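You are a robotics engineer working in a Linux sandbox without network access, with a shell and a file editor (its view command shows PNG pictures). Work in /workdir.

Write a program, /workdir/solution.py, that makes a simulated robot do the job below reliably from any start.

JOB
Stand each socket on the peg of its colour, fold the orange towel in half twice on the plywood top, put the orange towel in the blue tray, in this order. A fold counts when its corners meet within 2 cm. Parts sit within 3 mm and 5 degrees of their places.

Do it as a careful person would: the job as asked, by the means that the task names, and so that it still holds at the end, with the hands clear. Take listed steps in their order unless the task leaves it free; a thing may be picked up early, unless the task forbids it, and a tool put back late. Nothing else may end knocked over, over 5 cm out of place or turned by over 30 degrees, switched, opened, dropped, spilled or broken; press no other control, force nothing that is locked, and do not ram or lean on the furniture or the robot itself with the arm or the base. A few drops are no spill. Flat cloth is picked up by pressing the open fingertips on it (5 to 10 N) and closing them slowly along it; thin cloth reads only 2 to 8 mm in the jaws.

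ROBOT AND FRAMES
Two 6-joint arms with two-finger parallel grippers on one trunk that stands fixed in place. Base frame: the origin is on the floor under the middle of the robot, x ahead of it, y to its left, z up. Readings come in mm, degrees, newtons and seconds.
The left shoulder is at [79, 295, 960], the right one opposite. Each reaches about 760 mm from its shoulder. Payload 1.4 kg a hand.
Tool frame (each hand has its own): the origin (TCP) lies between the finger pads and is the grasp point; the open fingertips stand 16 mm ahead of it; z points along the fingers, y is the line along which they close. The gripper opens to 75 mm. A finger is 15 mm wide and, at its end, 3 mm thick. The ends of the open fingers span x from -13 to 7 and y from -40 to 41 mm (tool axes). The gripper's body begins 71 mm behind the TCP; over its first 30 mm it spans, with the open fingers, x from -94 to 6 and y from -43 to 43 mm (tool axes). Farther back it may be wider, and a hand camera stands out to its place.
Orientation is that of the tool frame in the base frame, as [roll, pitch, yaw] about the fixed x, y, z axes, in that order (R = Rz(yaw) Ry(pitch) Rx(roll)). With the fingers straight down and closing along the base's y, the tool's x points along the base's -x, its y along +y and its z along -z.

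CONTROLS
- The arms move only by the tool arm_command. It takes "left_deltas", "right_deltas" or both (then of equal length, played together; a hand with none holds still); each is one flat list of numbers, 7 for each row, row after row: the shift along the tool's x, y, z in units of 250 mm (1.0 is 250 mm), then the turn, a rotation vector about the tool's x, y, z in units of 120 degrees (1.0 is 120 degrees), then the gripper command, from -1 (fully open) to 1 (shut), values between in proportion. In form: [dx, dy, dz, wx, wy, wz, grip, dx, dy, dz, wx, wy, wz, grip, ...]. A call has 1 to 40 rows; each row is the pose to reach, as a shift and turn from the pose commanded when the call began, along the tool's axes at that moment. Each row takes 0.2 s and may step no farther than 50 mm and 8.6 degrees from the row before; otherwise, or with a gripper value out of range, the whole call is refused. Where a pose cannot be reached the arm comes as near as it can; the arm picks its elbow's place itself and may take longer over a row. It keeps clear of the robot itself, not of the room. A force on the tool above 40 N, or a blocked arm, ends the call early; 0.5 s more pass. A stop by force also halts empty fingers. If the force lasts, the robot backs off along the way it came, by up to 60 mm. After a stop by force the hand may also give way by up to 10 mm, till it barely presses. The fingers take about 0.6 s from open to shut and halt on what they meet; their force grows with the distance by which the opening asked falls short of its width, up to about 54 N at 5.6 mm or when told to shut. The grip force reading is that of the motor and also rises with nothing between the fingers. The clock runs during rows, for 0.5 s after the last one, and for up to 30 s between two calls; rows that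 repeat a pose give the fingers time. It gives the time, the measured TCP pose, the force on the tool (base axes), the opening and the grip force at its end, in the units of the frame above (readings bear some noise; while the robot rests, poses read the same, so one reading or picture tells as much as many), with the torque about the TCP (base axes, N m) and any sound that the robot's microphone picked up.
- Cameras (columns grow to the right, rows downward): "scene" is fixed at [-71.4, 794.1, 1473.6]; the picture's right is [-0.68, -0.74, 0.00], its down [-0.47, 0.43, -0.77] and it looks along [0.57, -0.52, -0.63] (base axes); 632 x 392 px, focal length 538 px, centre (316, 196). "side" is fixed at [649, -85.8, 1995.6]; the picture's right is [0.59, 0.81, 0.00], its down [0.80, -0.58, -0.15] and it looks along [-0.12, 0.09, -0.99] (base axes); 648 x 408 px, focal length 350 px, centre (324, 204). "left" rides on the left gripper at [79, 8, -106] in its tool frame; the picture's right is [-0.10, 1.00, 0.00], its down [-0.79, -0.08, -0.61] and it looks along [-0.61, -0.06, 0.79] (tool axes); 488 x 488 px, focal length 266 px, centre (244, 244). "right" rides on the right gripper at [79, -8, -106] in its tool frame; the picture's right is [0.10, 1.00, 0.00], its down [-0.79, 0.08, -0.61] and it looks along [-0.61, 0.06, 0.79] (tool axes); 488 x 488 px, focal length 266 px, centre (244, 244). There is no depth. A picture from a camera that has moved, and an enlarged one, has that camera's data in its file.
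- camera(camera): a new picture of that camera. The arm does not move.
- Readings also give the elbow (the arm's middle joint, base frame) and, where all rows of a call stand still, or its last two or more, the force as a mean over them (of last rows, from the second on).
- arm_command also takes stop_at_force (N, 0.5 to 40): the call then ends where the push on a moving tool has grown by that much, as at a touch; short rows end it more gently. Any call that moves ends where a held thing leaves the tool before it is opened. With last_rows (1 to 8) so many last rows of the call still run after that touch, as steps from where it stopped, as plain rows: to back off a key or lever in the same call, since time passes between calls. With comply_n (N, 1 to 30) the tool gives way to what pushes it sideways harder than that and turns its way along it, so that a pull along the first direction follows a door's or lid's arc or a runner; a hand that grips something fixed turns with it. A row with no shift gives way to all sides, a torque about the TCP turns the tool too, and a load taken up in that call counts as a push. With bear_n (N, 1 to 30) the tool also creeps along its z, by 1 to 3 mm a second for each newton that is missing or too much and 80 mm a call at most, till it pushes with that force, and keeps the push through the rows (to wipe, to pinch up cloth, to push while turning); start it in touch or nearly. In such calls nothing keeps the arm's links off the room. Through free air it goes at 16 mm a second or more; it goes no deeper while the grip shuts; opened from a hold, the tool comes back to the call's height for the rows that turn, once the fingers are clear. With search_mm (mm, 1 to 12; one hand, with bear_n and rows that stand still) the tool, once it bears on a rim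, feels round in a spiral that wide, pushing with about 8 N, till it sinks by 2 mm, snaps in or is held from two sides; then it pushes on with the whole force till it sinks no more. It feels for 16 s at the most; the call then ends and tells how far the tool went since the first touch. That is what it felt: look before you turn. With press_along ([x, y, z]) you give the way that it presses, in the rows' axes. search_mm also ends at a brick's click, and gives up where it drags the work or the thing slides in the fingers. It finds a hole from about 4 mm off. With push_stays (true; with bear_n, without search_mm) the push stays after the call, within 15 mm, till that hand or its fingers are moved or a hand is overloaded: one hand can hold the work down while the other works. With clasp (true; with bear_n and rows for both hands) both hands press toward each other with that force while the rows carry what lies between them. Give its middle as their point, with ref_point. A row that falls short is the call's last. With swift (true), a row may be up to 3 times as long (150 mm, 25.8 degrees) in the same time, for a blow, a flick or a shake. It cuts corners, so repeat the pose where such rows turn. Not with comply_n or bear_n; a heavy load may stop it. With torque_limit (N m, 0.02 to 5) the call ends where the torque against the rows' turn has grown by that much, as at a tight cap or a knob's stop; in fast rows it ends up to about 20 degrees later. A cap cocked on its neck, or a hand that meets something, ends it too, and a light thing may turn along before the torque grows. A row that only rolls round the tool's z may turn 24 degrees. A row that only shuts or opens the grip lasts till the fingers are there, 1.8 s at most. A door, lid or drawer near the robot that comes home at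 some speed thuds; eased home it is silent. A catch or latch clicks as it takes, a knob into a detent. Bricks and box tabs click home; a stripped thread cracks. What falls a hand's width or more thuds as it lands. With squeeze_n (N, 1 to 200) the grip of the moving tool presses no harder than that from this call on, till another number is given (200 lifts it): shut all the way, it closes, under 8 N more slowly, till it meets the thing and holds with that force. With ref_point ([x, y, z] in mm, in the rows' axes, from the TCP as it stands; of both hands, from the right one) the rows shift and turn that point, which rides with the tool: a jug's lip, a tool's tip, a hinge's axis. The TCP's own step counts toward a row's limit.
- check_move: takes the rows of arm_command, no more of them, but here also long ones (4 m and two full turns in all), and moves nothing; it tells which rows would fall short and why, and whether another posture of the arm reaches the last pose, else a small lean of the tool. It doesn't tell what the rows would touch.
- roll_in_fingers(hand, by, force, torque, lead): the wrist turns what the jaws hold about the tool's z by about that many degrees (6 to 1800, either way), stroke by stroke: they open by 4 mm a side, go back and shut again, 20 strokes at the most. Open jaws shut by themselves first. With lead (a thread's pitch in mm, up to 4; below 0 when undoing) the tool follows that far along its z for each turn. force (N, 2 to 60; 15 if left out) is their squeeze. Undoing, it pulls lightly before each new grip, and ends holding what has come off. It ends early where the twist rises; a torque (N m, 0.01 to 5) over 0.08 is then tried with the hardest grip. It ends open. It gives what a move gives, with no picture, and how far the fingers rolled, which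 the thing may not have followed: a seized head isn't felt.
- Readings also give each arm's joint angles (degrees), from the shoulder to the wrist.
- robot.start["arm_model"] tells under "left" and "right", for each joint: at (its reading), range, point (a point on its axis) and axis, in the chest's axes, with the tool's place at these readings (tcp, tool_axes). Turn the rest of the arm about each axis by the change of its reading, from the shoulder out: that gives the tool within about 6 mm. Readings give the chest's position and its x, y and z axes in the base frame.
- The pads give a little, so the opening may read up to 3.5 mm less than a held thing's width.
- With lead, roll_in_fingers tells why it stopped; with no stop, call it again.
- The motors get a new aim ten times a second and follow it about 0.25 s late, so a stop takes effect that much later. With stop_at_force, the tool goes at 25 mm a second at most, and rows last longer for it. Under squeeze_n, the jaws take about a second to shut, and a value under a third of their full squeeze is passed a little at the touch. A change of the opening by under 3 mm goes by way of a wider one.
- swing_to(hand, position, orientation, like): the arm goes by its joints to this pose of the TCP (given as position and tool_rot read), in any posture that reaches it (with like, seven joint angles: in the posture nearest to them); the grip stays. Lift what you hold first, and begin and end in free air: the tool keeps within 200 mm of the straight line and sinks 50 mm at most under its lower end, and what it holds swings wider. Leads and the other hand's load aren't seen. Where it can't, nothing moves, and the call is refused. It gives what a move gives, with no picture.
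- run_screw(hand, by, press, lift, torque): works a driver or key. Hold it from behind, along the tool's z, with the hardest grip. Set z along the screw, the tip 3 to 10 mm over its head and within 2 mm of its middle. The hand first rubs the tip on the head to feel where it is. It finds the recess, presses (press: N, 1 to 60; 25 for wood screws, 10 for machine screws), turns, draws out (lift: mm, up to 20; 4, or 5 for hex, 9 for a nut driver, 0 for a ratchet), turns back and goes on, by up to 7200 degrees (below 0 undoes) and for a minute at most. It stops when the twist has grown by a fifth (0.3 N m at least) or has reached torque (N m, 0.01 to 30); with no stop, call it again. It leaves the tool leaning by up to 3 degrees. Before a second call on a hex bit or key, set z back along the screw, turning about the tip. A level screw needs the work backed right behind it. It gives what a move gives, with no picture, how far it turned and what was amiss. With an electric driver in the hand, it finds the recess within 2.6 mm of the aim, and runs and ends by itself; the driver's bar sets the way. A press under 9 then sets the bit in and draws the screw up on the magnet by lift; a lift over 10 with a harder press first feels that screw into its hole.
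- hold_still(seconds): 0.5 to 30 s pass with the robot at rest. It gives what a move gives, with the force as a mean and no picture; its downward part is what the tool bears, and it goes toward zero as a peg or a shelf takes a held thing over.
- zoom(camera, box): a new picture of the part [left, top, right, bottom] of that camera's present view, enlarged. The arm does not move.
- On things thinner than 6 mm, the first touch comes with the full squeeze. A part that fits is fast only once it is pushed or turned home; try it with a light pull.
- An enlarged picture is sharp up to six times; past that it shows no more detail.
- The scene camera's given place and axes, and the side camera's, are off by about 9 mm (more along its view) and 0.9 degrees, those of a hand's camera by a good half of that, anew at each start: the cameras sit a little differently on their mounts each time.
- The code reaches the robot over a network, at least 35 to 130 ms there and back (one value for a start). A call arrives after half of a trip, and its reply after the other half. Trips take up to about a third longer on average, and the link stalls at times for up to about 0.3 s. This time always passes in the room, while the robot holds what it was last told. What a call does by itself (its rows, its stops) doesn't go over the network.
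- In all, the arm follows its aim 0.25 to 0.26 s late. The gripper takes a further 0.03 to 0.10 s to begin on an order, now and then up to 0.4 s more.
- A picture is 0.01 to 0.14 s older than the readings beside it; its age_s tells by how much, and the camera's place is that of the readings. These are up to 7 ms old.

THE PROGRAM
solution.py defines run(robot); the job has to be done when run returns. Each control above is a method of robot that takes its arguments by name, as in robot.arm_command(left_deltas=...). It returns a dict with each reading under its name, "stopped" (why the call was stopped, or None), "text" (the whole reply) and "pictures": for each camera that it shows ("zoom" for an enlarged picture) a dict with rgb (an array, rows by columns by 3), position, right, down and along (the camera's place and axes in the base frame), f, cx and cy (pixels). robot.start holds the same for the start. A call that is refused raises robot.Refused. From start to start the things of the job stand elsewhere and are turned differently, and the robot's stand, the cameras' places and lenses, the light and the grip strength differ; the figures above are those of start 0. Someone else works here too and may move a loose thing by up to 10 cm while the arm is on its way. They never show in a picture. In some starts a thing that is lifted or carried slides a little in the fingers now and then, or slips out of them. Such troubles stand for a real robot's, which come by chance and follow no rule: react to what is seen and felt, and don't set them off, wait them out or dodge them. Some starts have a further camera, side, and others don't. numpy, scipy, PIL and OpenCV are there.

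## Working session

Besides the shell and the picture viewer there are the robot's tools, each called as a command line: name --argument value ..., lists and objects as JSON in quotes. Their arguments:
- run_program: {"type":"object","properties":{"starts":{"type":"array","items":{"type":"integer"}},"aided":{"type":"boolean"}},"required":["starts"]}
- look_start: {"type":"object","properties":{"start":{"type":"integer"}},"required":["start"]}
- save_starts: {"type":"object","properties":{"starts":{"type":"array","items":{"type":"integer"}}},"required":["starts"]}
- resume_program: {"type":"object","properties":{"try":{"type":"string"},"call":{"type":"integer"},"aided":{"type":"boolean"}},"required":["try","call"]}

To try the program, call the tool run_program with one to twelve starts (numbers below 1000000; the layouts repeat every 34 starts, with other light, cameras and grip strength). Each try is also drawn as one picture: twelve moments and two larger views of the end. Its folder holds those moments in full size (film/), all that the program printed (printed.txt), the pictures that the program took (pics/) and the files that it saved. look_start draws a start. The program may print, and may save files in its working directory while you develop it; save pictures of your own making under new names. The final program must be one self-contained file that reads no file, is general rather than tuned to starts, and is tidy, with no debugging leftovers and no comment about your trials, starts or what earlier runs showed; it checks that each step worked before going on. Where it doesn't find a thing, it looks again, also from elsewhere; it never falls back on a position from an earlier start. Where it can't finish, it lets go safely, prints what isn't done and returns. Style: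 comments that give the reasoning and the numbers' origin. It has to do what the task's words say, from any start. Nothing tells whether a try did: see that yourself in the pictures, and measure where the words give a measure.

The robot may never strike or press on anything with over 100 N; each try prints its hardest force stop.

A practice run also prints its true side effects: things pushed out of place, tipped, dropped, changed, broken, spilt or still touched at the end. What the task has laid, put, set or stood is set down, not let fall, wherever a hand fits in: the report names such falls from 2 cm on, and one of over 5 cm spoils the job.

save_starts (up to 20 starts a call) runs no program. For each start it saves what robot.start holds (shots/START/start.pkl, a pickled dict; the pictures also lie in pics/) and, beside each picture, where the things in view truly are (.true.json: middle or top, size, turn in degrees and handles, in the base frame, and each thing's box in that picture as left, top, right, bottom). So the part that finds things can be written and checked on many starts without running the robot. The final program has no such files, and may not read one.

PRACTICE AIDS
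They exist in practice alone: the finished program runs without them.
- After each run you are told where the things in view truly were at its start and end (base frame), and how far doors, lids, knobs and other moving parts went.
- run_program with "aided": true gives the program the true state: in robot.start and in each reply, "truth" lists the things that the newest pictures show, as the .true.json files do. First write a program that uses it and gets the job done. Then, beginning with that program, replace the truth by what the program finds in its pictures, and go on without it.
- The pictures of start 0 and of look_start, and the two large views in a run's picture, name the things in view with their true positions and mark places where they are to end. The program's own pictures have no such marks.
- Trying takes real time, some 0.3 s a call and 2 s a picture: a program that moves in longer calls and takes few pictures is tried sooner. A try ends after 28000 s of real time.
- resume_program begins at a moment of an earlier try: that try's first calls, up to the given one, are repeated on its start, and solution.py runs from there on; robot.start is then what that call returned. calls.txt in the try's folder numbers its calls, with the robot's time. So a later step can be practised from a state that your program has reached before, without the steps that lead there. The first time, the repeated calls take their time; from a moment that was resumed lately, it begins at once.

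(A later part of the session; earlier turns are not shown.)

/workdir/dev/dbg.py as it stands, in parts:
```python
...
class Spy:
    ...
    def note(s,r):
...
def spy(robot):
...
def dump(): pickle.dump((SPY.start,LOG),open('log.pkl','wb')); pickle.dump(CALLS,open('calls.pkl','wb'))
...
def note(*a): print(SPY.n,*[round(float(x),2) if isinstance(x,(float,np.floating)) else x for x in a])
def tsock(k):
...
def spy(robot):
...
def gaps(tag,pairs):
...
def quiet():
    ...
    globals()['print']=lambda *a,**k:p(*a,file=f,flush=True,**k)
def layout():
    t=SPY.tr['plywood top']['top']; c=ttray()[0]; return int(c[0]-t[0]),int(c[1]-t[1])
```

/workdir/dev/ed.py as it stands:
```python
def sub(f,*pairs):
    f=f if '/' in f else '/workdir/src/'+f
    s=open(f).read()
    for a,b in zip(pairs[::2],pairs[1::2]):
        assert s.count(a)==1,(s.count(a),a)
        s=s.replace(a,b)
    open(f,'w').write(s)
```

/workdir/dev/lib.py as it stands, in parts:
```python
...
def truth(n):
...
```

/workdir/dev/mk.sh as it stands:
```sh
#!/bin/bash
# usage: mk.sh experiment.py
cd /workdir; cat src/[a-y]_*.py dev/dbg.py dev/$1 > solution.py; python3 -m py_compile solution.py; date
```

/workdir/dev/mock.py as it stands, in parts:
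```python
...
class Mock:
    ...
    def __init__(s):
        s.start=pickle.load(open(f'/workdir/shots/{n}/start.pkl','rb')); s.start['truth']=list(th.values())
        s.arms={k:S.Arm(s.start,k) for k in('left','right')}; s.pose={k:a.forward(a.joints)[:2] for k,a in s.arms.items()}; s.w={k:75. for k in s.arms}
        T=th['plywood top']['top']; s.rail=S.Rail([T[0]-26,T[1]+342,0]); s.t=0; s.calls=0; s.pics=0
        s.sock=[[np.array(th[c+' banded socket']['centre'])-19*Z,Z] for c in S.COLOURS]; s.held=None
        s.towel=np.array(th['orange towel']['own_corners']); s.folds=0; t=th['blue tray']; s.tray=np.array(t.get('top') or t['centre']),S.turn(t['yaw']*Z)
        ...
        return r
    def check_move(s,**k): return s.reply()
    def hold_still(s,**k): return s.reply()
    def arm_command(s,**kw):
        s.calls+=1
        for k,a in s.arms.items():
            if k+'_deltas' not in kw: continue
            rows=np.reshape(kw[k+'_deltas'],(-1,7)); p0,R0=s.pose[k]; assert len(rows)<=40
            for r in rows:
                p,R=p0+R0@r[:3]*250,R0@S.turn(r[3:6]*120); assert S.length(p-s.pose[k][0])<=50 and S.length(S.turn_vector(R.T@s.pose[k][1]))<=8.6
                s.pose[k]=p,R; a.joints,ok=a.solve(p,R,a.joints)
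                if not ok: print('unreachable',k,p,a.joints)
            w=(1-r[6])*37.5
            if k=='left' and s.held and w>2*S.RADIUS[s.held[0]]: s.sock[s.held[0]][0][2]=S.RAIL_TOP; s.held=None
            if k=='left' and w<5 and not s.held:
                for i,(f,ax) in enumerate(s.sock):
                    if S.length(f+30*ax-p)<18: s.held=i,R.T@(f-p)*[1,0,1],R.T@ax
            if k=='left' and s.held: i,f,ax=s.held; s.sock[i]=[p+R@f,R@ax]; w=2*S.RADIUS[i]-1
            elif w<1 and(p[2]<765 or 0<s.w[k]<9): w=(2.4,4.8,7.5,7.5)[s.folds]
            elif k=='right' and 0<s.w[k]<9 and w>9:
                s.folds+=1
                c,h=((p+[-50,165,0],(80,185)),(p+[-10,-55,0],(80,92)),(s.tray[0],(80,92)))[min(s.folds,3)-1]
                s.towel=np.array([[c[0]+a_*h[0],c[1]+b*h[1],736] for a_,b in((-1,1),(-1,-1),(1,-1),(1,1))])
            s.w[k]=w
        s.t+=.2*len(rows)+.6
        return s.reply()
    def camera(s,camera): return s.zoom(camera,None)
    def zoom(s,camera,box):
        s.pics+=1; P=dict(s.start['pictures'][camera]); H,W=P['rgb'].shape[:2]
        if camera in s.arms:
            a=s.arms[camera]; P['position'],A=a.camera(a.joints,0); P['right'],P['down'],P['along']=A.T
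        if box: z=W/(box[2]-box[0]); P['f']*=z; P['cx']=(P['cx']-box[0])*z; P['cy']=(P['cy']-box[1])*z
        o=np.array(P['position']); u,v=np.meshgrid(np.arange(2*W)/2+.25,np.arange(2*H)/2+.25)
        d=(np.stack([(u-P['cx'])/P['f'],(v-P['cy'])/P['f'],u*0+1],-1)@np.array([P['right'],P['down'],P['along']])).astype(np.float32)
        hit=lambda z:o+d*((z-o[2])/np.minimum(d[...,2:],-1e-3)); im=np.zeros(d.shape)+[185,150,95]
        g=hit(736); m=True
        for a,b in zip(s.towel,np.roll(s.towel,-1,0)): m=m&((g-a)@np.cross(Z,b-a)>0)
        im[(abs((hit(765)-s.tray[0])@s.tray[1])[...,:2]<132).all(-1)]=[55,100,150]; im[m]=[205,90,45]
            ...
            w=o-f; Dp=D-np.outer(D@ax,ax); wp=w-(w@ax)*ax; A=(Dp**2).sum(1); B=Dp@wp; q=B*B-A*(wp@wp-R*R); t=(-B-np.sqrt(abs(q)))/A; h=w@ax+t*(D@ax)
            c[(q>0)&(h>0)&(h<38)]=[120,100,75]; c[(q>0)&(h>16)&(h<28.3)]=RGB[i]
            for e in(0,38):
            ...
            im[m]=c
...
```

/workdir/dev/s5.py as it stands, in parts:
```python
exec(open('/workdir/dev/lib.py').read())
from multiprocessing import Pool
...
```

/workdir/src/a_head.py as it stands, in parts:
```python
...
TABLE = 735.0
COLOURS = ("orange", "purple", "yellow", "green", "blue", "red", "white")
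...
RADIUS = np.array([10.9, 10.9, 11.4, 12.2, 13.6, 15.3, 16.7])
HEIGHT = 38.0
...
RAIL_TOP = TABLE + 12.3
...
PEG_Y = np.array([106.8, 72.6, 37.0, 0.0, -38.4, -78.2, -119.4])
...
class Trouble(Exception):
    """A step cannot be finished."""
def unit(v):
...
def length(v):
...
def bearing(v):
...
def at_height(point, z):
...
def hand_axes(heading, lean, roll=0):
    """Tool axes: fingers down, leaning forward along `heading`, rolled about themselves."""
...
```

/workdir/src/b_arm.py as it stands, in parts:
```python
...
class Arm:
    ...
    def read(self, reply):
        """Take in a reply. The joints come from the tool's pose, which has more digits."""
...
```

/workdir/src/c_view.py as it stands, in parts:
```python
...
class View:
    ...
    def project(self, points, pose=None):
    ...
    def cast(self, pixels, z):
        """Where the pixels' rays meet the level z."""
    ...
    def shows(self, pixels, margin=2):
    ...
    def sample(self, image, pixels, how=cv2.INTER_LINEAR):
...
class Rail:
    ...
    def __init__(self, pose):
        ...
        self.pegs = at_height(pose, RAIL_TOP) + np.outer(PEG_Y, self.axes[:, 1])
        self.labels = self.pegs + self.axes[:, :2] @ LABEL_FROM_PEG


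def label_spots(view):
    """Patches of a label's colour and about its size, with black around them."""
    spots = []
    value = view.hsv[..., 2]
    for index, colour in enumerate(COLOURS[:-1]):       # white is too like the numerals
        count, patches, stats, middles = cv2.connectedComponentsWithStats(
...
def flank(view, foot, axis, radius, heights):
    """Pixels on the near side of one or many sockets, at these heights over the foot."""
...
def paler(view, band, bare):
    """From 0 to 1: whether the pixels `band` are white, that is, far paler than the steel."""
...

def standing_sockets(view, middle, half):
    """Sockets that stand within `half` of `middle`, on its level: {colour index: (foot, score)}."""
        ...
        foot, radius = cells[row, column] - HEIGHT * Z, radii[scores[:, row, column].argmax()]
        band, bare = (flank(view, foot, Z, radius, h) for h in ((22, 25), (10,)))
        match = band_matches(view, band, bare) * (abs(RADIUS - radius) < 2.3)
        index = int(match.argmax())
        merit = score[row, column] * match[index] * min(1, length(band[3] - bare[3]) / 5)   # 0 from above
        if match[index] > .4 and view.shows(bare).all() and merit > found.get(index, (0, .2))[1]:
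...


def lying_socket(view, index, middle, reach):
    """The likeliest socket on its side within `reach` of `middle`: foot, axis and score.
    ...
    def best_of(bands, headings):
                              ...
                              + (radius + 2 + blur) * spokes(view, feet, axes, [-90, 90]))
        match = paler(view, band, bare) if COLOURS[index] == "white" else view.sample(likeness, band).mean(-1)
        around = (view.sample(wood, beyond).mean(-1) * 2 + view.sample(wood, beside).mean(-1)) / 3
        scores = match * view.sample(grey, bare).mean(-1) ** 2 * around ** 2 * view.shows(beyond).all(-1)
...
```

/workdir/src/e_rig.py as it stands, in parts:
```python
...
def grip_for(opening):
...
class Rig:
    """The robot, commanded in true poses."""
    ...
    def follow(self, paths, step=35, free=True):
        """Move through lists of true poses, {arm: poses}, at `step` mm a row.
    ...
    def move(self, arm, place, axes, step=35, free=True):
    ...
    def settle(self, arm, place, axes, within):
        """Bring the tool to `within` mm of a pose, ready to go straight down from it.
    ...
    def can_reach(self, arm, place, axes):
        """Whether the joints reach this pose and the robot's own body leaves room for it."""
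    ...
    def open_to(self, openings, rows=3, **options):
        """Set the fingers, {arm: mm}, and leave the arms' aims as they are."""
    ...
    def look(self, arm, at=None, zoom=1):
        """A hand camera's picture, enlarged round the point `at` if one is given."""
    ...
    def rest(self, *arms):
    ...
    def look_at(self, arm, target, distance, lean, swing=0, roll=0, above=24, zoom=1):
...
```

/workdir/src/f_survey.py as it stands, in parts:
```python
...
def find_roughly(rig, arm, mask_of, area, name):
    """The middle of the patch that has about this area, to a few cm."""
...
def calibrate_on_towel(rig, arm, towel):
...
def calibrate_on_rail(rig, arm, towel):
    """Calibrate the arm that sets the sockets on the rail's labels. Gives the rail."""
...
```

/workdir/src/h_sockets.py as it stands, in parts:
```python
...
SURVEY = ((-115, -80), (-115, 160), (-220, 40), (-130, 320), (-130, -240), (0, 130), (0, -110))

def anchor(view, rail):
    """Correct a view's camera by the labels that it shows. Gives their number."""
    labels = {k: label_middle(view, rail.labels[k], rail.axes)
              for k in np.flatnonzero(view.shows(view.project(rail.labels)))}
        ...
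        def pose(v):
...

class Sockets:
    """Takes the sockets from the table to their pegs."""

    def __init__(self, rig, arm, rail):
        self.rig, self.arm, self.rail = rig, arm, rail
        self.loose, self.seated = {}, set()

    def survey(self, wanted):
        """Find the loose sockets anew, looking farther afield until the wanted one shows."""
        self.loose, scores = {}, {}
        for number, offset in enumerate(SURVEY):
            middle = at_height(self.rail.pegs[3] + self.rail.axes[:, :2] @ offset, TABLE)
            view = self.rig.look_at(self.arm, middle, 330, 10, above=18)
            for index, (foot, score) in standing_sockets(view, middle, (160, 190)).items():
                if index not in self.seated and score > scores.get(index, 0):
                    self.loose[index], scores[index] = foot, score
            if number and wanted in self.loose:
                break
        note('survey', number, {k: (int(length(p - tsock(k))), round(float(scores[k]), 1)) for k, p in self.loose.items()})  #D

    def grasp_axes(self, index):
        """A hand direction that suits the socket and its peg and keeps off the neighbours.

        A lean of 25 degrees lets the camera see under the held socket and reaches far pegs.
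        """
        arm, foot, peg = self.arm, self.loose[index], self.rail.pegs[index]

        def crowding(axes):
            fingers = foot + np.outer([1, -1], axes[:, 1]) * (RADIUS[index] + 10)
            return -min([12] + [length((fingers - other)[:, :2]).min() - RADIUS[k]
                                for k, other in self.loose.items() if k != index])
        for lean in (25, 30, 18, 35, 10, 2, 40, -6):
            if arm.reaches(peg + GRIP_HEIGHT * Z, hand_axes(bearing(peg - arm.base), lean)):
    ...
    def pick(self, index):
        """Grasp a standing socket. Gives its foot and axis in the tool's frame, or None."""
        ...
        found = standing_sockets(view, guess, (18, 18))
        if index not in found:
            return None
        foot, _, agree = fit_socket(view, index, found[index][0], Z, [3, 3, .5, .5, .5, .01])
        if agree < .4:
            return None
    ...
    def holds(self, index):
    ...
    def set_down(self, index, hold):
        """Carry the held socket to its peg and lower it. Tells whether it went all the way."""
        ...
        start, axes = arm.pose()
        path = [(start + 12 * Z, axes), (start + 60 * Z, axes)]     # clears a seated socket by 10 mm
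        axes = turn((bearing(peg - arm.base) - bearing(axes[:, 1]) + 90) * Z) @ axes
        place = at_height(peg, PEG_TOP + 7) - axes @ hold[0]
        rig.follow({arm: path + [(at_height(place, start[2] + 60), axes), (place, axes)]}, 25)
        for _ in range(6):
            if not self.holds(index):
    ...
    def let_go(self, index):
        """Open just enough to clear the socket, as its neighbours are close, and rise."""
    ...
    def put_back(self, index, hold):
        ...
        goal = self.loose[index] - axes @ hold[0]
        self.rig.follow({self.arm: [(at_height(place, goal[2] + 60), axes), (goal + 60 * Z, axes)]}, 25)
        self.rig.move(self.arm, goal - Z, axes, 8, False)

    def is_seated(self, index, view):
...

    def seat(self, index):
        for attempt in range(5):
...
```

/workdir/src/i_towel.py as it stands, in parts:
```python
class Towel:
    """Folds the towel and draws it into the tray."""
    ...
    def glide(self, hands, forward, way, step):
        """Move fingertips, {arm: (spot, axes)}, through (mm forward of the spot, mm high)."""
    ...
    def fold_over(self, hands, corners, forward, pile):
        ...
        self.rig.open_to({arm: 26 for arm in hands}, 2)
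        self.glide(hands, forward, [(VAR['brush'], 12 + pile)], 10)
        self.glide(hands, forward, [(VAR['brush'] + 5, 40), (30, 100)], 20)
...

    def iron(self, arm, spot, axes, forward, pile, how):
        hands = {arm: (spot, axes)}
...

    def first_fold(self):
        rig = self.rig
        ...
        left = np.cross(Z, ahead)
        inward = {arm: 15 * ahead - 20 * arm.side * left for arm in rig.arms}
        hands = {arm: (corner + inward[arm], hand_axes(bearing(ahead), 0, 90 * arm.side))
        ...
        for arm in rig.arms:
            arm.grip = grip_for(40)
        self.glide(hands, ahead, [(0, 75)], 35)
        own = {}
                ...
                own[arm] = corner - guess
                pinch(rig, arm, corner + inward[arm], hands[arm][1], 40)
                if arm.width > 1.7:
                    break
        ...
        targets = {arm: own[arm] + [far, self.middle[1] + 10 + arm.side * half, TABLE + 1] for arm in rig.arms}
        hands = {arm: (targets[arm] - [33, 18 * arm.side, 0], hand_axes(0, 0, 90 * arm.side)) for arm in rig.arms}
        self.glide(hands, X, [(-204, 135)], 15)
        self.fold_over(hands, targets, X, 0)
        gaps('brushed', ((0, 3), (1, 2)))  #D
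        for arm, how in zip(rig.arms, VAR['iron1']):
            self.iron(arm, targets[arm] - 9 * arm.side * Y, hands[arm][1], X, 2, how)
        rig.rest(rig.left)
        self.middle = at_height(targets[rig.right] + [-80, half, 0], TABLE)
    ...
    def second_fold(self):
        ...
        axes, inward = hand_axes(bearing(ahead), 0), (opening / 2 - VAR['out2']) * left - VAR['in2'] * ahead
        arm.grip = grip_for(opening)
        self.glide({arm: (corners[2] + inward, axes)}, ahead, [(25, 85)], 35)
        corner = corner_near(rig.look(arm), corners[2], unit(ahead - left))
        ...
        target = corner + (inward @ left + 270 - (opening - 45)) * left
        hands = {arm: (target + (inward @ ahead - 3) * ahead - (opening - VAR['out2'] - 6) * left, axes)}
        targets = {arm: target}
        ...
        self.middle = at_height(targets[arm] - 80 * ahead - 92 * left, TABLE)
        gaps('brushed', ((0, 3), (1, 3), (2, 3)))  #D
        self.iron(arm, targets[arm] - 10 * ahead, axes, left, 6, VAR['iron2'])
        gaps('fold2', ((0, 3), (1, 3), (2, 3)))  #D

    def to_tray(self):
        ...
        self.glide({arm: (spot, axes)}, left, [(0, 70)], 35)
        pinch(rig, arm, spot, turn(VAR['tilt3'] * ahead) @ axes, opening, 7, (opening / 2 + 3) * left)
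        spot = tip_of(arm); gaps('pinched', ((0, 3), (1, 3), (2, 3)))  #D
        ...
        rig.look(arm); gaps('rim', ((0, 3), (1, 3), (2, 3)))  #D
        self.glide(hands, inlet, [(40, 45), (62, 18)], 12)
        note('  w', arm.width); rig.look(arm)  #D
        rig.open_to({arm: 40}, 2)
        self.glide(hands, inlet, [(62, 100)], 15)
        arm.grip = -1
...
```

```bash
cd /workdir && python3 - <<'E'
exec(open('/workdir/dev/ed.py').read())
sub('c_view.py','''        match = paler(view, band, bare) if COLOURS[index] == "white" else view.sample(likeness, band).mean(-1)
''','''        match = view.sample(likeness, band).mean(-1) * (paler(view, band, bare) if COLOURS[index] == "white" else 1)
''')
s=open('src/h_sockets.py').read()
a=s.index('class Sockets'); b=s.index('    def grasp_axes'); c=s.index('    def seat(self')
s=s[:a]+'''class Sockets:
    """Takes the sockets from the table to their pegs."""

    def __init__(self, rig, arm, rail):
        self.rig, self.arm, self.rail = rig, arm, rail
        self.loose = {}                 # colour index: the point of the table under the socket
        self.fallen, self.seated = set(), set()

    def missing(self):
        return [index for index in range(len(COLOURS)) if index not in self.seated]

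    def survey(self, wanted):
        """Find the loose sockets anew, looking farther afield until the wanted one shows."""
        self.loose, self.fallen, scores = {}, set(), {}
        for number, offset in enumerate(SURVEY):
            middle = self.rail.spot(*offset)
            view = self.rig.look_at(self.arm, middle, 330, 10, above=18)
            for index, (foot, score) in standing_sockets(view, middle, (160, 190)).items():
                if index not in self.seated and score > scores.get(index, 0):
                    self.loose[index], scores[index] = foot, score
                    self.fallen.discard(index)
            for index in self.missing():
                if index not in self.loose:
                    foot, axis, score = lying_socket(view, index, middle, 180)
                    if score > .5:
                        self.loose[index], scores[index] = at_height(foot + HEIGHT / 2 * axis, TABLE), .3
                        self.fallen.add(index)
            if number and wanted in self.loose:
                break
        note('survey', number, self.fallen, {k: (int(length((p - tsock(k))[:2])), round(float(scores[k]), 1)) for k, p in self.loose.items()})  #D

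'''+s[b:c]+'''    def has_room(self, index, place, axes):
        """Whether the hand can take this low pose without touching the rail or a socket."""
        hand = place + HAND @ axes.T
        hand = hand[hand[:, 2] < RAIL_TOP + HEIGHT + 15]
        others = [*self.rail.pegs, *(spot for k, spot in self.loose.items() if k != index)]
        return (all((length((hand - other)[:, :2]) > 45).all() for other in others)
                and ((hand - self.rail.pegs[3]) @ self.rail.axes[:, 0] < 0).all()     # the leaflet is behind
                and self.rig.can_reach(self.arm, place, axes))

    def free_place(self, index, heading, leans):
        """A bare spot in front of the rail, and a heading at which the hand can lean so there."""
        spots = [self.rail.spot(x, y) for x in (-110, -140, -170) for y in range(-100, 161, 40)]
        spots = [spot for spot in spots if all(length(spot - other) > 60 or k == index
                                               for k, other in self.loose.items())]
        options = [(spot, way) for spot in spots for way in range(-90, 91, 15)]
        for spot, way in sorted(options, key=lambda o: length(o[0] - self.loose[index]) + abs(o[1] - heading)):
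            if all(self.has_room(index, spot + 20 * Z, hand_axes(way, lean)) for lean in leans):
                return spot, way
        raise Trouble(f"there is no room to stand the {COLOURS[index]} socket up")

    def shift_fallen(self, index, first, second):
        """Grasp a fallen socket in one pose of the hand and let go of it in another."""
        rig, arm = self.rig, self.arm
        arm.grip = grip_for(2 * RADIUS[index] + 16)
        rig.move(arm, first[0] + 80 * Z, first[1])
        rig.settle(arm, first[0] + 40 * Z, first[1], 2.5)
        rig.move(arm, *first, 9, False)
        rig.open_to({arm: 0}, 2)
        note('  fallen held', arm.width, arm.pose()[0] - first[0], arm.force)  #D
        if self.holds(index):
            rig.follow({arm: [(place + CARRY * Z, axes) for place, axes in (first, second)]}, 25)
        if self.holds(index):
            rig.move(arm, *second, 6, False)
            note('  fallen put', arm.width, arm.pose()[0] - second[0], arm.force)  #D
            self.loose[index] = at_height(second[0], TABLE)
        rig.open_to({arm: 2 * RADIUS[index] + 12}, 4)
        place, axes = arm.pose()
        rig.follow({arm: [(place + 20 * Z - 15 * axes[:, 2], axes), (place + 100 * Z, axes)]}, 15)

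    def stand_up(self, index):
        """Put a fallen socket back on its foot.

        The gripper's body and the camera leave the hand a swing of only 69 degrees over the
        table. That does: from 21 degrees a socket rocks onto its foot, as it topples at 30.
        Where there is no room for the swing, the socket is first laid somewhere else.
        """
        for _ in range(3):
            spot = self.loose[index]
            view = self.rig.look_at(self.arm, spot + 12 * Z, 230, -5, above=24, zoom=2)
            foot, axis, score = lying_socket(view, index, spot, 45)
            note('fallen', index, score, foot, axis)  #D
            if score < .35:
                return

            def grasp(heading, lean):   # the fingers reach 7 mm past the widest part
                axes = hand_axes(heading, lean)
                return foot + 24 * axis + 9 * axes[:, 2] / axes[2, 2], axes
            for sense, leans in SWINGS:
                place, axes = grasp(bearing(sense * axis), leans[0])
                if self.has_room(index, place, axes):
                    spot, heading = self.free_place(index, bearing(sense * axis), leans[1:])
                    swing = hand_axes(heading, leans[1]) @ axes.T
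                    rim = RADIUS[index] * length((swing @ axis)[:2])
                    note('  swing', leans, spot, heading)  #D
                    return self.shift_fallen(index, (place, axes),
                                             (spot + (rim - 1) * Z + swing @ (place - foot), swing @ axes))
            for (sense, leans), lean in [(swing, lean) for lean in (5, 25, -10) for swing in SWINGS]:
                place, axes = grasp(bearing(sense * axis), lean)
                if self.has_room(index, place, axes):
                    spot, heading = self.free_place(index, bearing(sense * axis), leans)
                    note('  shift', leans, spot, heading)  #D
                    self.shift_fallen(index, (place, axes), (at_height(spot, place[2]), hand_axes(heading, lean)))
                    break

    def seat(self, index):
        """Try a few times to bring a standing socket to its peg."""
        for attempt in range(3):
            if attempt or index not in self.loose:
                self.survey(index)
            if index not in self.loose or index in self.fallen:
                return
            hold = self.pick(index)
            if hold and not self.set_down(index, hold) and self.holds(index):
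                self.put_back(index, hold)
            self.let_go(index)
            peg = self.rail.pegs[index]
            if length(self.arm.pose()[0] - peg) < 100 and self.is_seated(index, self.rig.look(self.arm, peg + 14 * Z, 2)):
                self.seated.add(index)
                del self.loose[index]
                return

    def check(self):
        """Look along the rail and note anew which sockets are on their pegs."""
        self.seated = set()
        for index in (1, 4, 6, 0, 2, 3, 5):
            if index not in self.seated:
                view = self.rig.look_at(self.arm, self.rail.pegs[index] + 14 * Z, 220, 15, zoom=1.5)
                self.seated |= {k for k in self.missing() if abs(k - index) < 2 and self.is_seated(k, view)}
        note('check', self.seated)  #D

    def run(self):
        for sweep in range(5):
            for index in self.missing():        # smallest first, as on the leaflet
                try:
                    if sweep:                   # fallen ones wait until the table is clear
                        self.survey(index)
                        if index in self.fallen:
                            self.stand_up(index)
                            del self.loose[index]
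                    self.seat(index)
                except Trouble as trouble:
                    print(trouble)
            self.check()
            if not self.missing():
                return


'''
open('src/h_sockets.py','w').write(s)
sub('h_sockets.py','''

def anchor(''','''CARRY = 47              # a carried socket clears the loose ones, and falls no farther if it slips
# The hand's parts that dip when it leans (tool frame): the body's edges and the camera.
HAND = np.array([[-94, y, z] for y in (-60, -20, 20, 60) for z in (-71, -115)] + [[95, 0, -106]])
# Leans before and after standing a socket up, with its top away from the hand (1) or toward it.
SWINGS = ((1, (-27, 42)), (-1, (38, -31)))


def anchor(''','''        path = [(start + 12 * Z, axes), (start + 60 * Z, axes)]     # clears a seated socket by 10 mm
''','''        x, y, _ = (start - self.rail.pegs[3]) @ self.rail.axes
        path = [(start + 12 * Z, axes), (start + CARRY * Z, axes)]
''','''        rig.follow({arm: path + [(at_height(place, start[2] + 60), axes), (place, axes)]}, 25)
''','''        # Seated sockets stand higher, so pass in front of them and come in squarely.
        way = [self.rail.spot(-60, y)] * int(x > -60) + [self.rail.spot(-60, PEG_Y[index]), place]
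        rig.follow({arm: path + [(at_height(spot, start[2] + CARRY), axes) for spot in way] + [(place, axes)]}, 20)
''','''        self.rig.follow({self.arm: [(at_height(place, goal[2] + 60), axes), (goal + 60 * Z, axes)]}, 25)
''','''        way = place, self.rail.spot(-60, PEG_Y[index]), goal
        self.rig.follow({self.arm: [(at_height(spot, goal[2] + CARRY), axes) for spot in way]}, 20)
''')
sub('c_view.py','''LABEL_FROM_PEG


def label_spots''','''LABEL_FROM_PEG

    def spot(self, x, y):
        """The point of the table so far behind and left of the middle peg."""
        return at_height(self.pose, TABLE) + self.axes @ [x, y, 0]


def label_spots''')
s=open('src/i_towel.py').read()
s=s[:s.index('    def iron')]+s[s.index('    def first_fold'):]
open('src/i_towel.py','w').write(s)
sub('i_towel.py','''        gaps('brushed', ((0, 3), (1, 2)))  #D
        for arm, how in zip(rig.arms, VAR['iron1']):
            self.iron(arm, targets[arm] - 9 * arm.side * Y, hands[arm][1], X, 2, how)
''','','''        gaps('brushed', ((0, 3), (1, 3), (2, 3)))  #D
        self.iron(arm, targets[arm] - 10 * ahead, axes, left, 6, VAR['iron2'])
''','','''        inward = {arm: 15 * ahead''','''        opening = VAR['open1']
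        inward = {arm: (opening / 2 - 5) * ahead''','''arm.grip = grip_for(40)
        self.glide(hands, ahead''','''arm.grip = grip_for(opening)
        self.glide(hands, ahead''','''hands[arm][1], 40)
                if arm.width > 1.7''','''hands[arm][1], opening, 6, VAR['pin1'] * opening / 2 * ahead)
                if arm.width > .6''','''[33, 18 * arm.side, 0]''','''[opening - 5, 18 * arm.side, 0]''',
'''[(VAR['brush'], 12 + pile)]''','''[(VAR['brush'], VAR['low'] + pile)]''','''(opening / 2 + 3) * left)''','''(opening / 2 + VAR['more3']) * left)''',
'''[(40, 45), (62, 18)]''','''[(45, 45), (72, 18)]''','''[(62, 100)]''','''[(72, 100)]''','''(inward @ ahead - 3) * ahead - (opening - VAR['out2'] - 6)''','''(inward @ ahead - 1) * ahead - (opening - VAR['out2'] - 3)''')
E
python3 - <<'E'
exec(open('/workdir/dev/lib.py').read())
K=[[int(x) for x in truth(n)['orange banded socket']['centre'][:2]+truth(n)['plywood top']['top'][:2]] for n in range(34)]
s=open('/workdir/dev/dbg.py').read()
s=s[:s.index('def layout')]+f'''def layout():
    return int(np.argmin(length(np.array({K})-[*SPY.tr['orange banded socket']['centre'][:2],*SPY.tr['plywood top']['top'][:2]])))
def lay_down(S,index,heading,flip):
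    # practice only: put a socket on its side
    rig,arm=S.rig,S.arm; foot=S.loose[index]; a,b=(-20,40) if flip else (38,-22)
    for h in sorted(range(-90,91,15),key=abs):
        if S.has_room(index,foot+28*Z,hand_axes(h,a)):
            spot,h2=S.free_place(index,heading,[b]); A,B=hand_axes(h,a),hand_axes(h2,b)
            S.shift_fallen(index,(foot+28*Z,A),(spot+(RADIUS[index]*.87+1)*Z+B@A.T@(28*Z),B)); return
    note('cannot lay',index)
'''
open('/workdir/dev/dbg.py','w').write(s)
E
cat > dev/e12.py <<'E'
STARTS=[43,69,71,72,75,76,78,82,83,84,85,86]
def run(robot):
    global VAR
    rig=Rig(spy(robot)); quiet()
    k=[s%34 for s in STARTS].index(layout())
    VAR=dict(open1=(24,30,40)[k%3],pin1=k//6,brush=50,low=(12,5)[k%2],open2=(38,46,54)[k//4],out2=8,tilt2=0.5,n2=7,in2=75,open3=(32,44,56)[k//2%3],tilt3=0,more3=(0,5)[k%2],high=60); print(k,VAR)
    try:
        rig.rest(*rig.arms)
        towel=find_roughly(rig,rig.left,cloth_mask,117000,'towel')
        rail=calibrate_on_rail(rig,rig.left,towel)
        try:
            S=Sockets(rig,rig.left,rail)
            if k%2 and k<11:
                S.survey(6)
                for i,h,f in((6,(-60,60,0)[k%3],k%4==1),(k//2,(0,-45,45)[k%3],k%4!=1)):
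                    if i in S.loose: lay_down(S,i,h,f)
                S.loose={}
            S.run()
        except Exception:
            import traceback; print(traceback.format_exc())
        rig.rest(rig.left)
        towel=find_roughly(rig,rig.right,cloth_mask,117000,'towel')
        calibrate_on_towel(rig,rig.right,towel)
        t=Towel(rig,towel); t.first_fold(); t.second_fold(); t.to_tray()
    except Exception:
        import traceback; print(traceback.format_exc())
    finally: dump()
E
dev/mk.sh e12.py && python3 dev/mock.py 9 | tail -42 | cut -c1-110 | grep -v "touch\|far\| w " ; sed -i 's/s.sock\[s.held\[0\]\]\[0\]\[2\]=S.RAIL_TOP; s.held=None/s.drop(s.held[0]); s.held=None/' dev/mock.py; python3 - <<'E'
exec(open('/workdir/dev/ed.py').read())
sub('/workdir/dev/mock.py','''    def check_move''','''    def drop(s,i):
        f,a=s.sock[i]
        if a[2]>.8: s.sock[i]=[S.at_height(f,S.RAIL_TOP if S.length(f-s.rail.pegs[i])<20 else 735),Z]
        else: s.sock[i]=[S.at_height(f,735+S.RADIUS[i]),S.unit(a*[1,1,0])]
    def check_move''','''=[120,100,75];''','''=[120,100,75] if ax[2]>.7 else [100,100,105];''')
E
python3 dev/mock.py 1 | grep "fallen\|swing\|shift\|survey\|check\|Error\|line\|cannot" | cut -c1-150
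```

```text
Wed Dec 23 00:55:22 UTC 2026
125   seat [-0.2  0.  -0.1] 1.0 [-85.  37. 735.]
125   seat [-0.2 -0.  -0.1] 1.0 [ -88.  -109.6  735. ]
125   seat [-0.3 -0.  -0.1] 1.0 [-191.    17.2  735. ]
127   seat [-0.3  0.  -0. ] 0.97 [-154.   278.4  735. ]
127 check {0, 1, 2, 3, 4, 5, 6}
148 cal [3, 3, 3, 4, 4, 2, 2] [ 0.  -0.  -0.  -0.   0.  -0.   0.  -0.  -0.  -0.  -0.   0.   0.4] 0.07
152 towel [367. 316. 367. 314.] 116060
159   pinch left 2.4 [-0.1 -0.  -1.1]
165   pinch right 2.4 [-0.1 -0.  -1.1]
174   laid [-0.  0.  8.] [0. 0. 8.]
175 laid [[300, 229, 736], [345, -138, 736], [660, -100, 736], [614, 267, 736]] 749.0
184 GAP fold1 [-314  -38    0] [-315  -38    0] [614 267 736] 0.99 749.0
186 towel [364. 158. 362. 160.] 58074
188   corner [ 1.2 -0.8  0. ]
193   pinch right 4.8 [-0.7 -0.  -1.3]
197 raised [[300, 229, 736], [345, -138, 736], [660, -100, 736], [614, 267, 736]] 749.0
200 lifted [[300, 229, 736], [345, -138, 736], [660, -100, 736], [614, 267, 736]] 749.0
205   laid [-0. -0. 13.]
206 laid [[300, 229, 736], [345, -138, 736], [660, -100, 736], [614, 267, 736]] 749.0
212 GAP fold2 [-314  -38    0] [-269 -405    0] [  46 -367    0] [614 267 736] 0.99 749.0
222 tray [ 0.   0.1 -4. ] [263.7 264. ] 0.0
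224 towel [182. 158. 178. 156.] 28578
230   pinch right 7.5 [-1.3 -0.9 -1.4]
231 GAP pinched [-314  -38    0] [-269 -405    0] [  46 -367    0] [614 267 736] 0.99 749.0
236 GAP rim [-314  -38    0] [-269 -405    0] [  46 -367    0] [614 267 736] 0.99 749.0
242 towel [182. 158. 182. 156.] 28662
243 GAP end [-314  -38    0] [-269 -405    0] [  46 -367    0] [614 267 736] 0.99 749.0

sim 268.6 calls 148 pics 79 real 25.31517481803894
28 survey 1 set() {3: (1, 1.0), 1: (0, 0.9), 5: (1, 1.0), 0: (0, 1.0), 2: (1, 1.0), 6: (1, 1.0), 4: (1, 1.0)}
28 cannot lay 6
34   fallen held 20.8 [ 0. -0. -0.] [0 0 0]
36   fallen put 20.8 [ 0.  0. -0.] [0 0 0]
42 survey 1 {0} {3: (1, 1.0), 1: (0, 0.9), 5: (1, 1.0), 2: (1, 1.0), 0: (32, 0.3), 6: (1, 1.0), 4: (1, 1.0)}
129 check {1, 2, 3, 4, 5, 6}
133 survey 1 set() {0: (152, 0.8)}
142 survey 1 set() {0: (152, 0.8)}
151 survey 1 set() {0: (152, 0.8)}
164 check {1, 2, 3, 4, 5, 6}
168 survey 1 set() {0: (152, 0.8)}
177 survey 1 set() {0: (152, 0.8)}
186 survey 1 set() {0: (152, 0.8)}
199 check {1, 2, 3, 4, 5, 6}
203 survey 1 set() {0: (152, 0.8)}
212 survey 1 set() {0: (152, 0.8)}
221 survey 1 set() {0: (152, 0.8)}
234 check {1, 2, 3, 4, 5, 6}
238 survey 1 set() {0: (152, 0.8)}
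247 survey 1 set() {0: (152, 0.8)}
256 survey 1 set() {0: (152, 0.8)}
269 check {1, 2, 3, 4, 5, 6}
```

```bash
cd /workdir && python3 - <<'E'
exec(open('/workdir/dev/ed.py').read())
sub('c_view.py','def standing_sockets(view, middle, half):','def standing_sockets(view, middle, half, ignore=()):',
'''        band, bare = (flank(view, foot, Z, radius, h) for h in ((22, 25), (10,)))
''','''        top = view.project(cells[row, column])
        if any(length(view.cast(top, other[2] + HEIGHT) - HEIGHT * Z - other) < 15 for other in ignore):
            continue
        band, bare = (flank(view, foot, Z, radius, h) for h in ((22, 25), (10,)))
''')
sub('h_sockets.py','''standing_sockets(view, middle, (160, 190)).items():
''','''standing_sockets(view, middle, (160, 190), self.rail.pegs[list(self.seated)]).items():
                score *= .25 ** sum(k == index and length(foot - spot) < 15 for k, spot in self.doubted)
''','''                if index not in self.loose:
                    foot, axis, score''','''                if scores.get(index, 0) < .3:
                    foot, axis, score''','''if number and wanted in self.loose:''','''if number and scores.get(wanted, 0) >= .3:''',
'''        self.fallen, self.seated = set(), set()
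''','''        self.fallen, self.seated = set(), set()
        self.doubted = []               # finds that a close look did not bear out
''','''        if index not in found:
            return None
''','''        if index not in found:
            self.doubted.append((index, guess))
            return None
''')
E
dev/mk.sh e12.py; python3 dev/mock.py 1 | grep "fallen\|swing\|shift\|survey\|check\|Error\|line\|cannot\|room" | cut -c1-150;python3 dev/mock.py 8 | grep "fallen\|swing\|shift\|survey\|check\|Error\|line\|cannot\|room" | cut -c1-150
```

```text
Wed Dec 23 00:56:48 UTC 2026
28 survey 1 set() {3: (1, 1.0), 1: (0, 0.9), 5: (1, 1.0), 0: (0, 1.0), 2: (1, 1.0), 6: (1, 1.0), 4: (1, 1.0)}
28 cannot lay 6
34   fallen held 20.8 [ 0. -0. -0.] [0 0 0]
36   fallen put 20.8 [ 0.  0. -0.] [0 0 0]
42 survey 1 {0} {3: (1, 1.0), 1: (0, 0.9), 5: (1, 1.0), 2: (1, 1.0), 0: (32, 0.3), 6: (1, 1.0), 4: (1, 1.0)}
129 check {1, 2, 3, 4, 5, 6}
133 survey 1 set() {0: (152, 0.8)}
142 survey 1 {0} {0: (32, 0.3)}
150 check {1, 2, 3, 4, 5, 6}
154 survey 1 {0} {0: (32, 0.3)}
156 fallen 0 1.0 [433.3 351.8 745.9] [0.3 1.  0. ]
158   swing (-27, 42) [434.1 351.9 735. ] 75
162   fallen held 20.8 [ 0. -0. -0.] [0 0 0]
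164   fallen put 20.8 [ 0.  0. -0.] [0 0 0]
170 survey 1 set() {0: (14, 1.0)}
190 check {0, 1, 2, 3, 4, 5, 6}
28 survey 1 set() {6: (0, 1.0), 0: (1, 1.0), 3: (0, 1.0), 2: (1, 0.9), 1: (0, 1.0), 4: (0, 1.0), 5: (0, 1.0)}
34   fallen held 32.4 [ 0. -0. -0.] [0 0 0]
36   fallen put 32.4 [ 0. -0. -0.] [0 0 0]
44   fallen held 21.8 [ 0. -0. -0.] [0 0 0]
46   fallen put 21.8 [ 0. -0. -0.] [0 0 0]
52 survey 1 {2} {0: (1, 1.0), 3: (0, 1.0), 1: (0, 1.0), 4: (0, 1.0), 2: (68, 0.3), 6: (233, 0.6), 5: (0, 1.0)}
127 survey 1 {2} {6: (233, 0.6), 2: (68, 0.3)}
136 survey 1 {2} {6: (233, 0.6), 2: (68, 0.3)}
149 check {0, 1, 3, 4, 5}
153 survey 1 {2} {6: (233, 0.7), 2: (68, 0.3)}
155 fallen 2 1.0 [382.7 220.6 746.4] [ 0.7 -0.7  0. ]
157   swing (-27, 42) [383.9 222.1 735. ] -45
161   fallen held 21.8 [ 0. -0. -0.] [0 0 0]
163   fallen put 21.8 [ 0. -0. -0.] [0 0 0]
169 survey 1 set() {2: (54, 1.0), 6: (233, 0.6)}
186 survey 1 set() {6: (233, 0.6)}
195 survey 1 set() {6: (233, 0.6)}
204 survey 1 set() {6: (233, 0.6)}
215 check {0, 1, 2, 3, 4, 5}
219 survey 1 set() {6: (233, 0.7)}
228 survey 1 set() {6: (233, 0.6)}
237 survey 1 set() {6: (233, 0.6)}
248 check {0, 1, 2, 3, 4, 5}
252 survey 1 set() {6: (233, 0.7)}
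261 survey 1 set() {6: (233, 0.6)}
270 survey 1 set() {6: (233, 0.6)}
281 check {0, 1, 2, 3, 4, 5}
285 survey 1 set() {6: (233, 0.7)}
294 survey 1 set() {6: (233, 0.6)}
303 survey 1 set() {6: (233, 0.6)}
314 check {0, 1, 2, 3, 4, 5}
```

```bash
cd /workdir && python3 - <<'E'
exec(open('/workdir/dev/ed.py').read())
s=open('src/h_sockets.py').read()
a=s.index('            for index, (foot, score) in standing'); b=s.index('            if number and')
s=s[:a]+'''            standing = standing_sockets(view, middle, (160, 190), self.rail.pegs[list(self.seated)])
            for index in self.missing():
                finds = [(*standing[index], False)] if index in standing else []
                foot, axis, score = lying_socket(view, index, middle, 180)
                if score > .5:
                    finds.append((at_height(foot + HEIGHT / 2 * axis, TABLE), score, True))
                for spot, score, fallen in finds:
                    score *= .25 ** sum(k == index and length(spot - other) < 15 for k, other in self.doubted[fallen])
                    if score > scores.get(index, 0):
                        self.loose[index], scores[index], self.fallen[index] = spot, score, fallen
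'''+s[b:]
open('src/h_sockets.py','w').write(s)
sub('h_sockets.py','''        self.fallen, self.seated = set(), set()
        self.doubted = []               # finds''','''        self.fallen, self.seated = {}, set()
        self.doubted = [], []           # standing and fallen finds''','scores = {}, set(), {}','scores = {}, {}, {}',
'''            self.doubted.append((index, guess))
''','','''            hold = self.pick(index)
''','''            hold = self.pick(index)
            if not hold:
                self.doubted[False].append((index, self.loose[index]))
''','''            if score < .35:
''','''            if score < .35:
                self.doubted[True].append((index, spot))
''','''or index in self.fallen:''','''or self.fallen[index]:''','''if index in self.fallen:''','''if self.fallen.get(index):''',
"number, self.fallen, {","number, [k for k in self.fallen if self.fallen[k]], {")
sub('c_view.py','merit = score[row, column] * match','merit = score[row, column] ** 2 * match')
E
dev/mk.sh e12.py; python3 dev/mock.py 8 | grep "fallen\|swing\|shift\|survey\|check\|Error\|line\|cannot\|room\|^sim" | cut -c1-150
```

```text
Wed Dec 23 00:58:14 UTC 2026
28 survey 1 [] {0: (1, 1.0), 1: (0, 1.0), 2: (1, 0.9), 3: (0, 1.0), 4: (0, 1.0), 6: (0, 1.0), 5: (0, 1.0)}
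34   fallen held 32.4 [ 0. -0. -0.] [0 0 0]
36   fallen put 32.4 [ 0. -0. -0.] [0 0 0]
44   fallen held 21.8 [ 0. -0. -0.] [0 0 0]
46   fallen put 21.8 [ 0. -0. -0.] [0 0 0]
52 survey 1 [2, 6] {0: (1, 1.0), 1: (0, 1.0), 2: (68, 0.6), 3: (0, 1.0), 4: (0, 1.0), 6: (235, 0.7), 5: (0, 1.0)}
126 check {0, 1, 3, 4, 5}
130 survey 1 [2, 6] {2: (68, 0.6), 6: (235, 0.7)}
132 fallen 2 1.0 [382.7 220.6 746.4] [ 0.7 -0.7  0. ]
134   swing (-27, 42) [383.9 222.1 735. ] -45
138   fallen held 21.8 [ 0. -0. -0.] [0 0 0]
140   fallen put 21.8 [ 0. -0. -0.] [0 0 0]
146 survey 1 [6] {2: (54, 1.0), 6: (235, 0.7)}
163 survey 1 [6] {6: (235, 0.7)}
165 fallen 6 1.0 [412.2 419.4 751.7] [-1.  0.  0.]
167   swing (38, -31) [384.  422.1 735. ] 0
171   fallen held 32.4 [ 0. -0. -0.] [0 0 0]
173   fallen put 32.4 [ 0. -0. -0.] [0 0 0]
179 survey 1 [] {6: (234, 1.0)}
198 check {0, 1, 2, 3, 4, 5, 6}
sim 362.19999999999976 calls 195 pics 95 real 32.20930004119873
```

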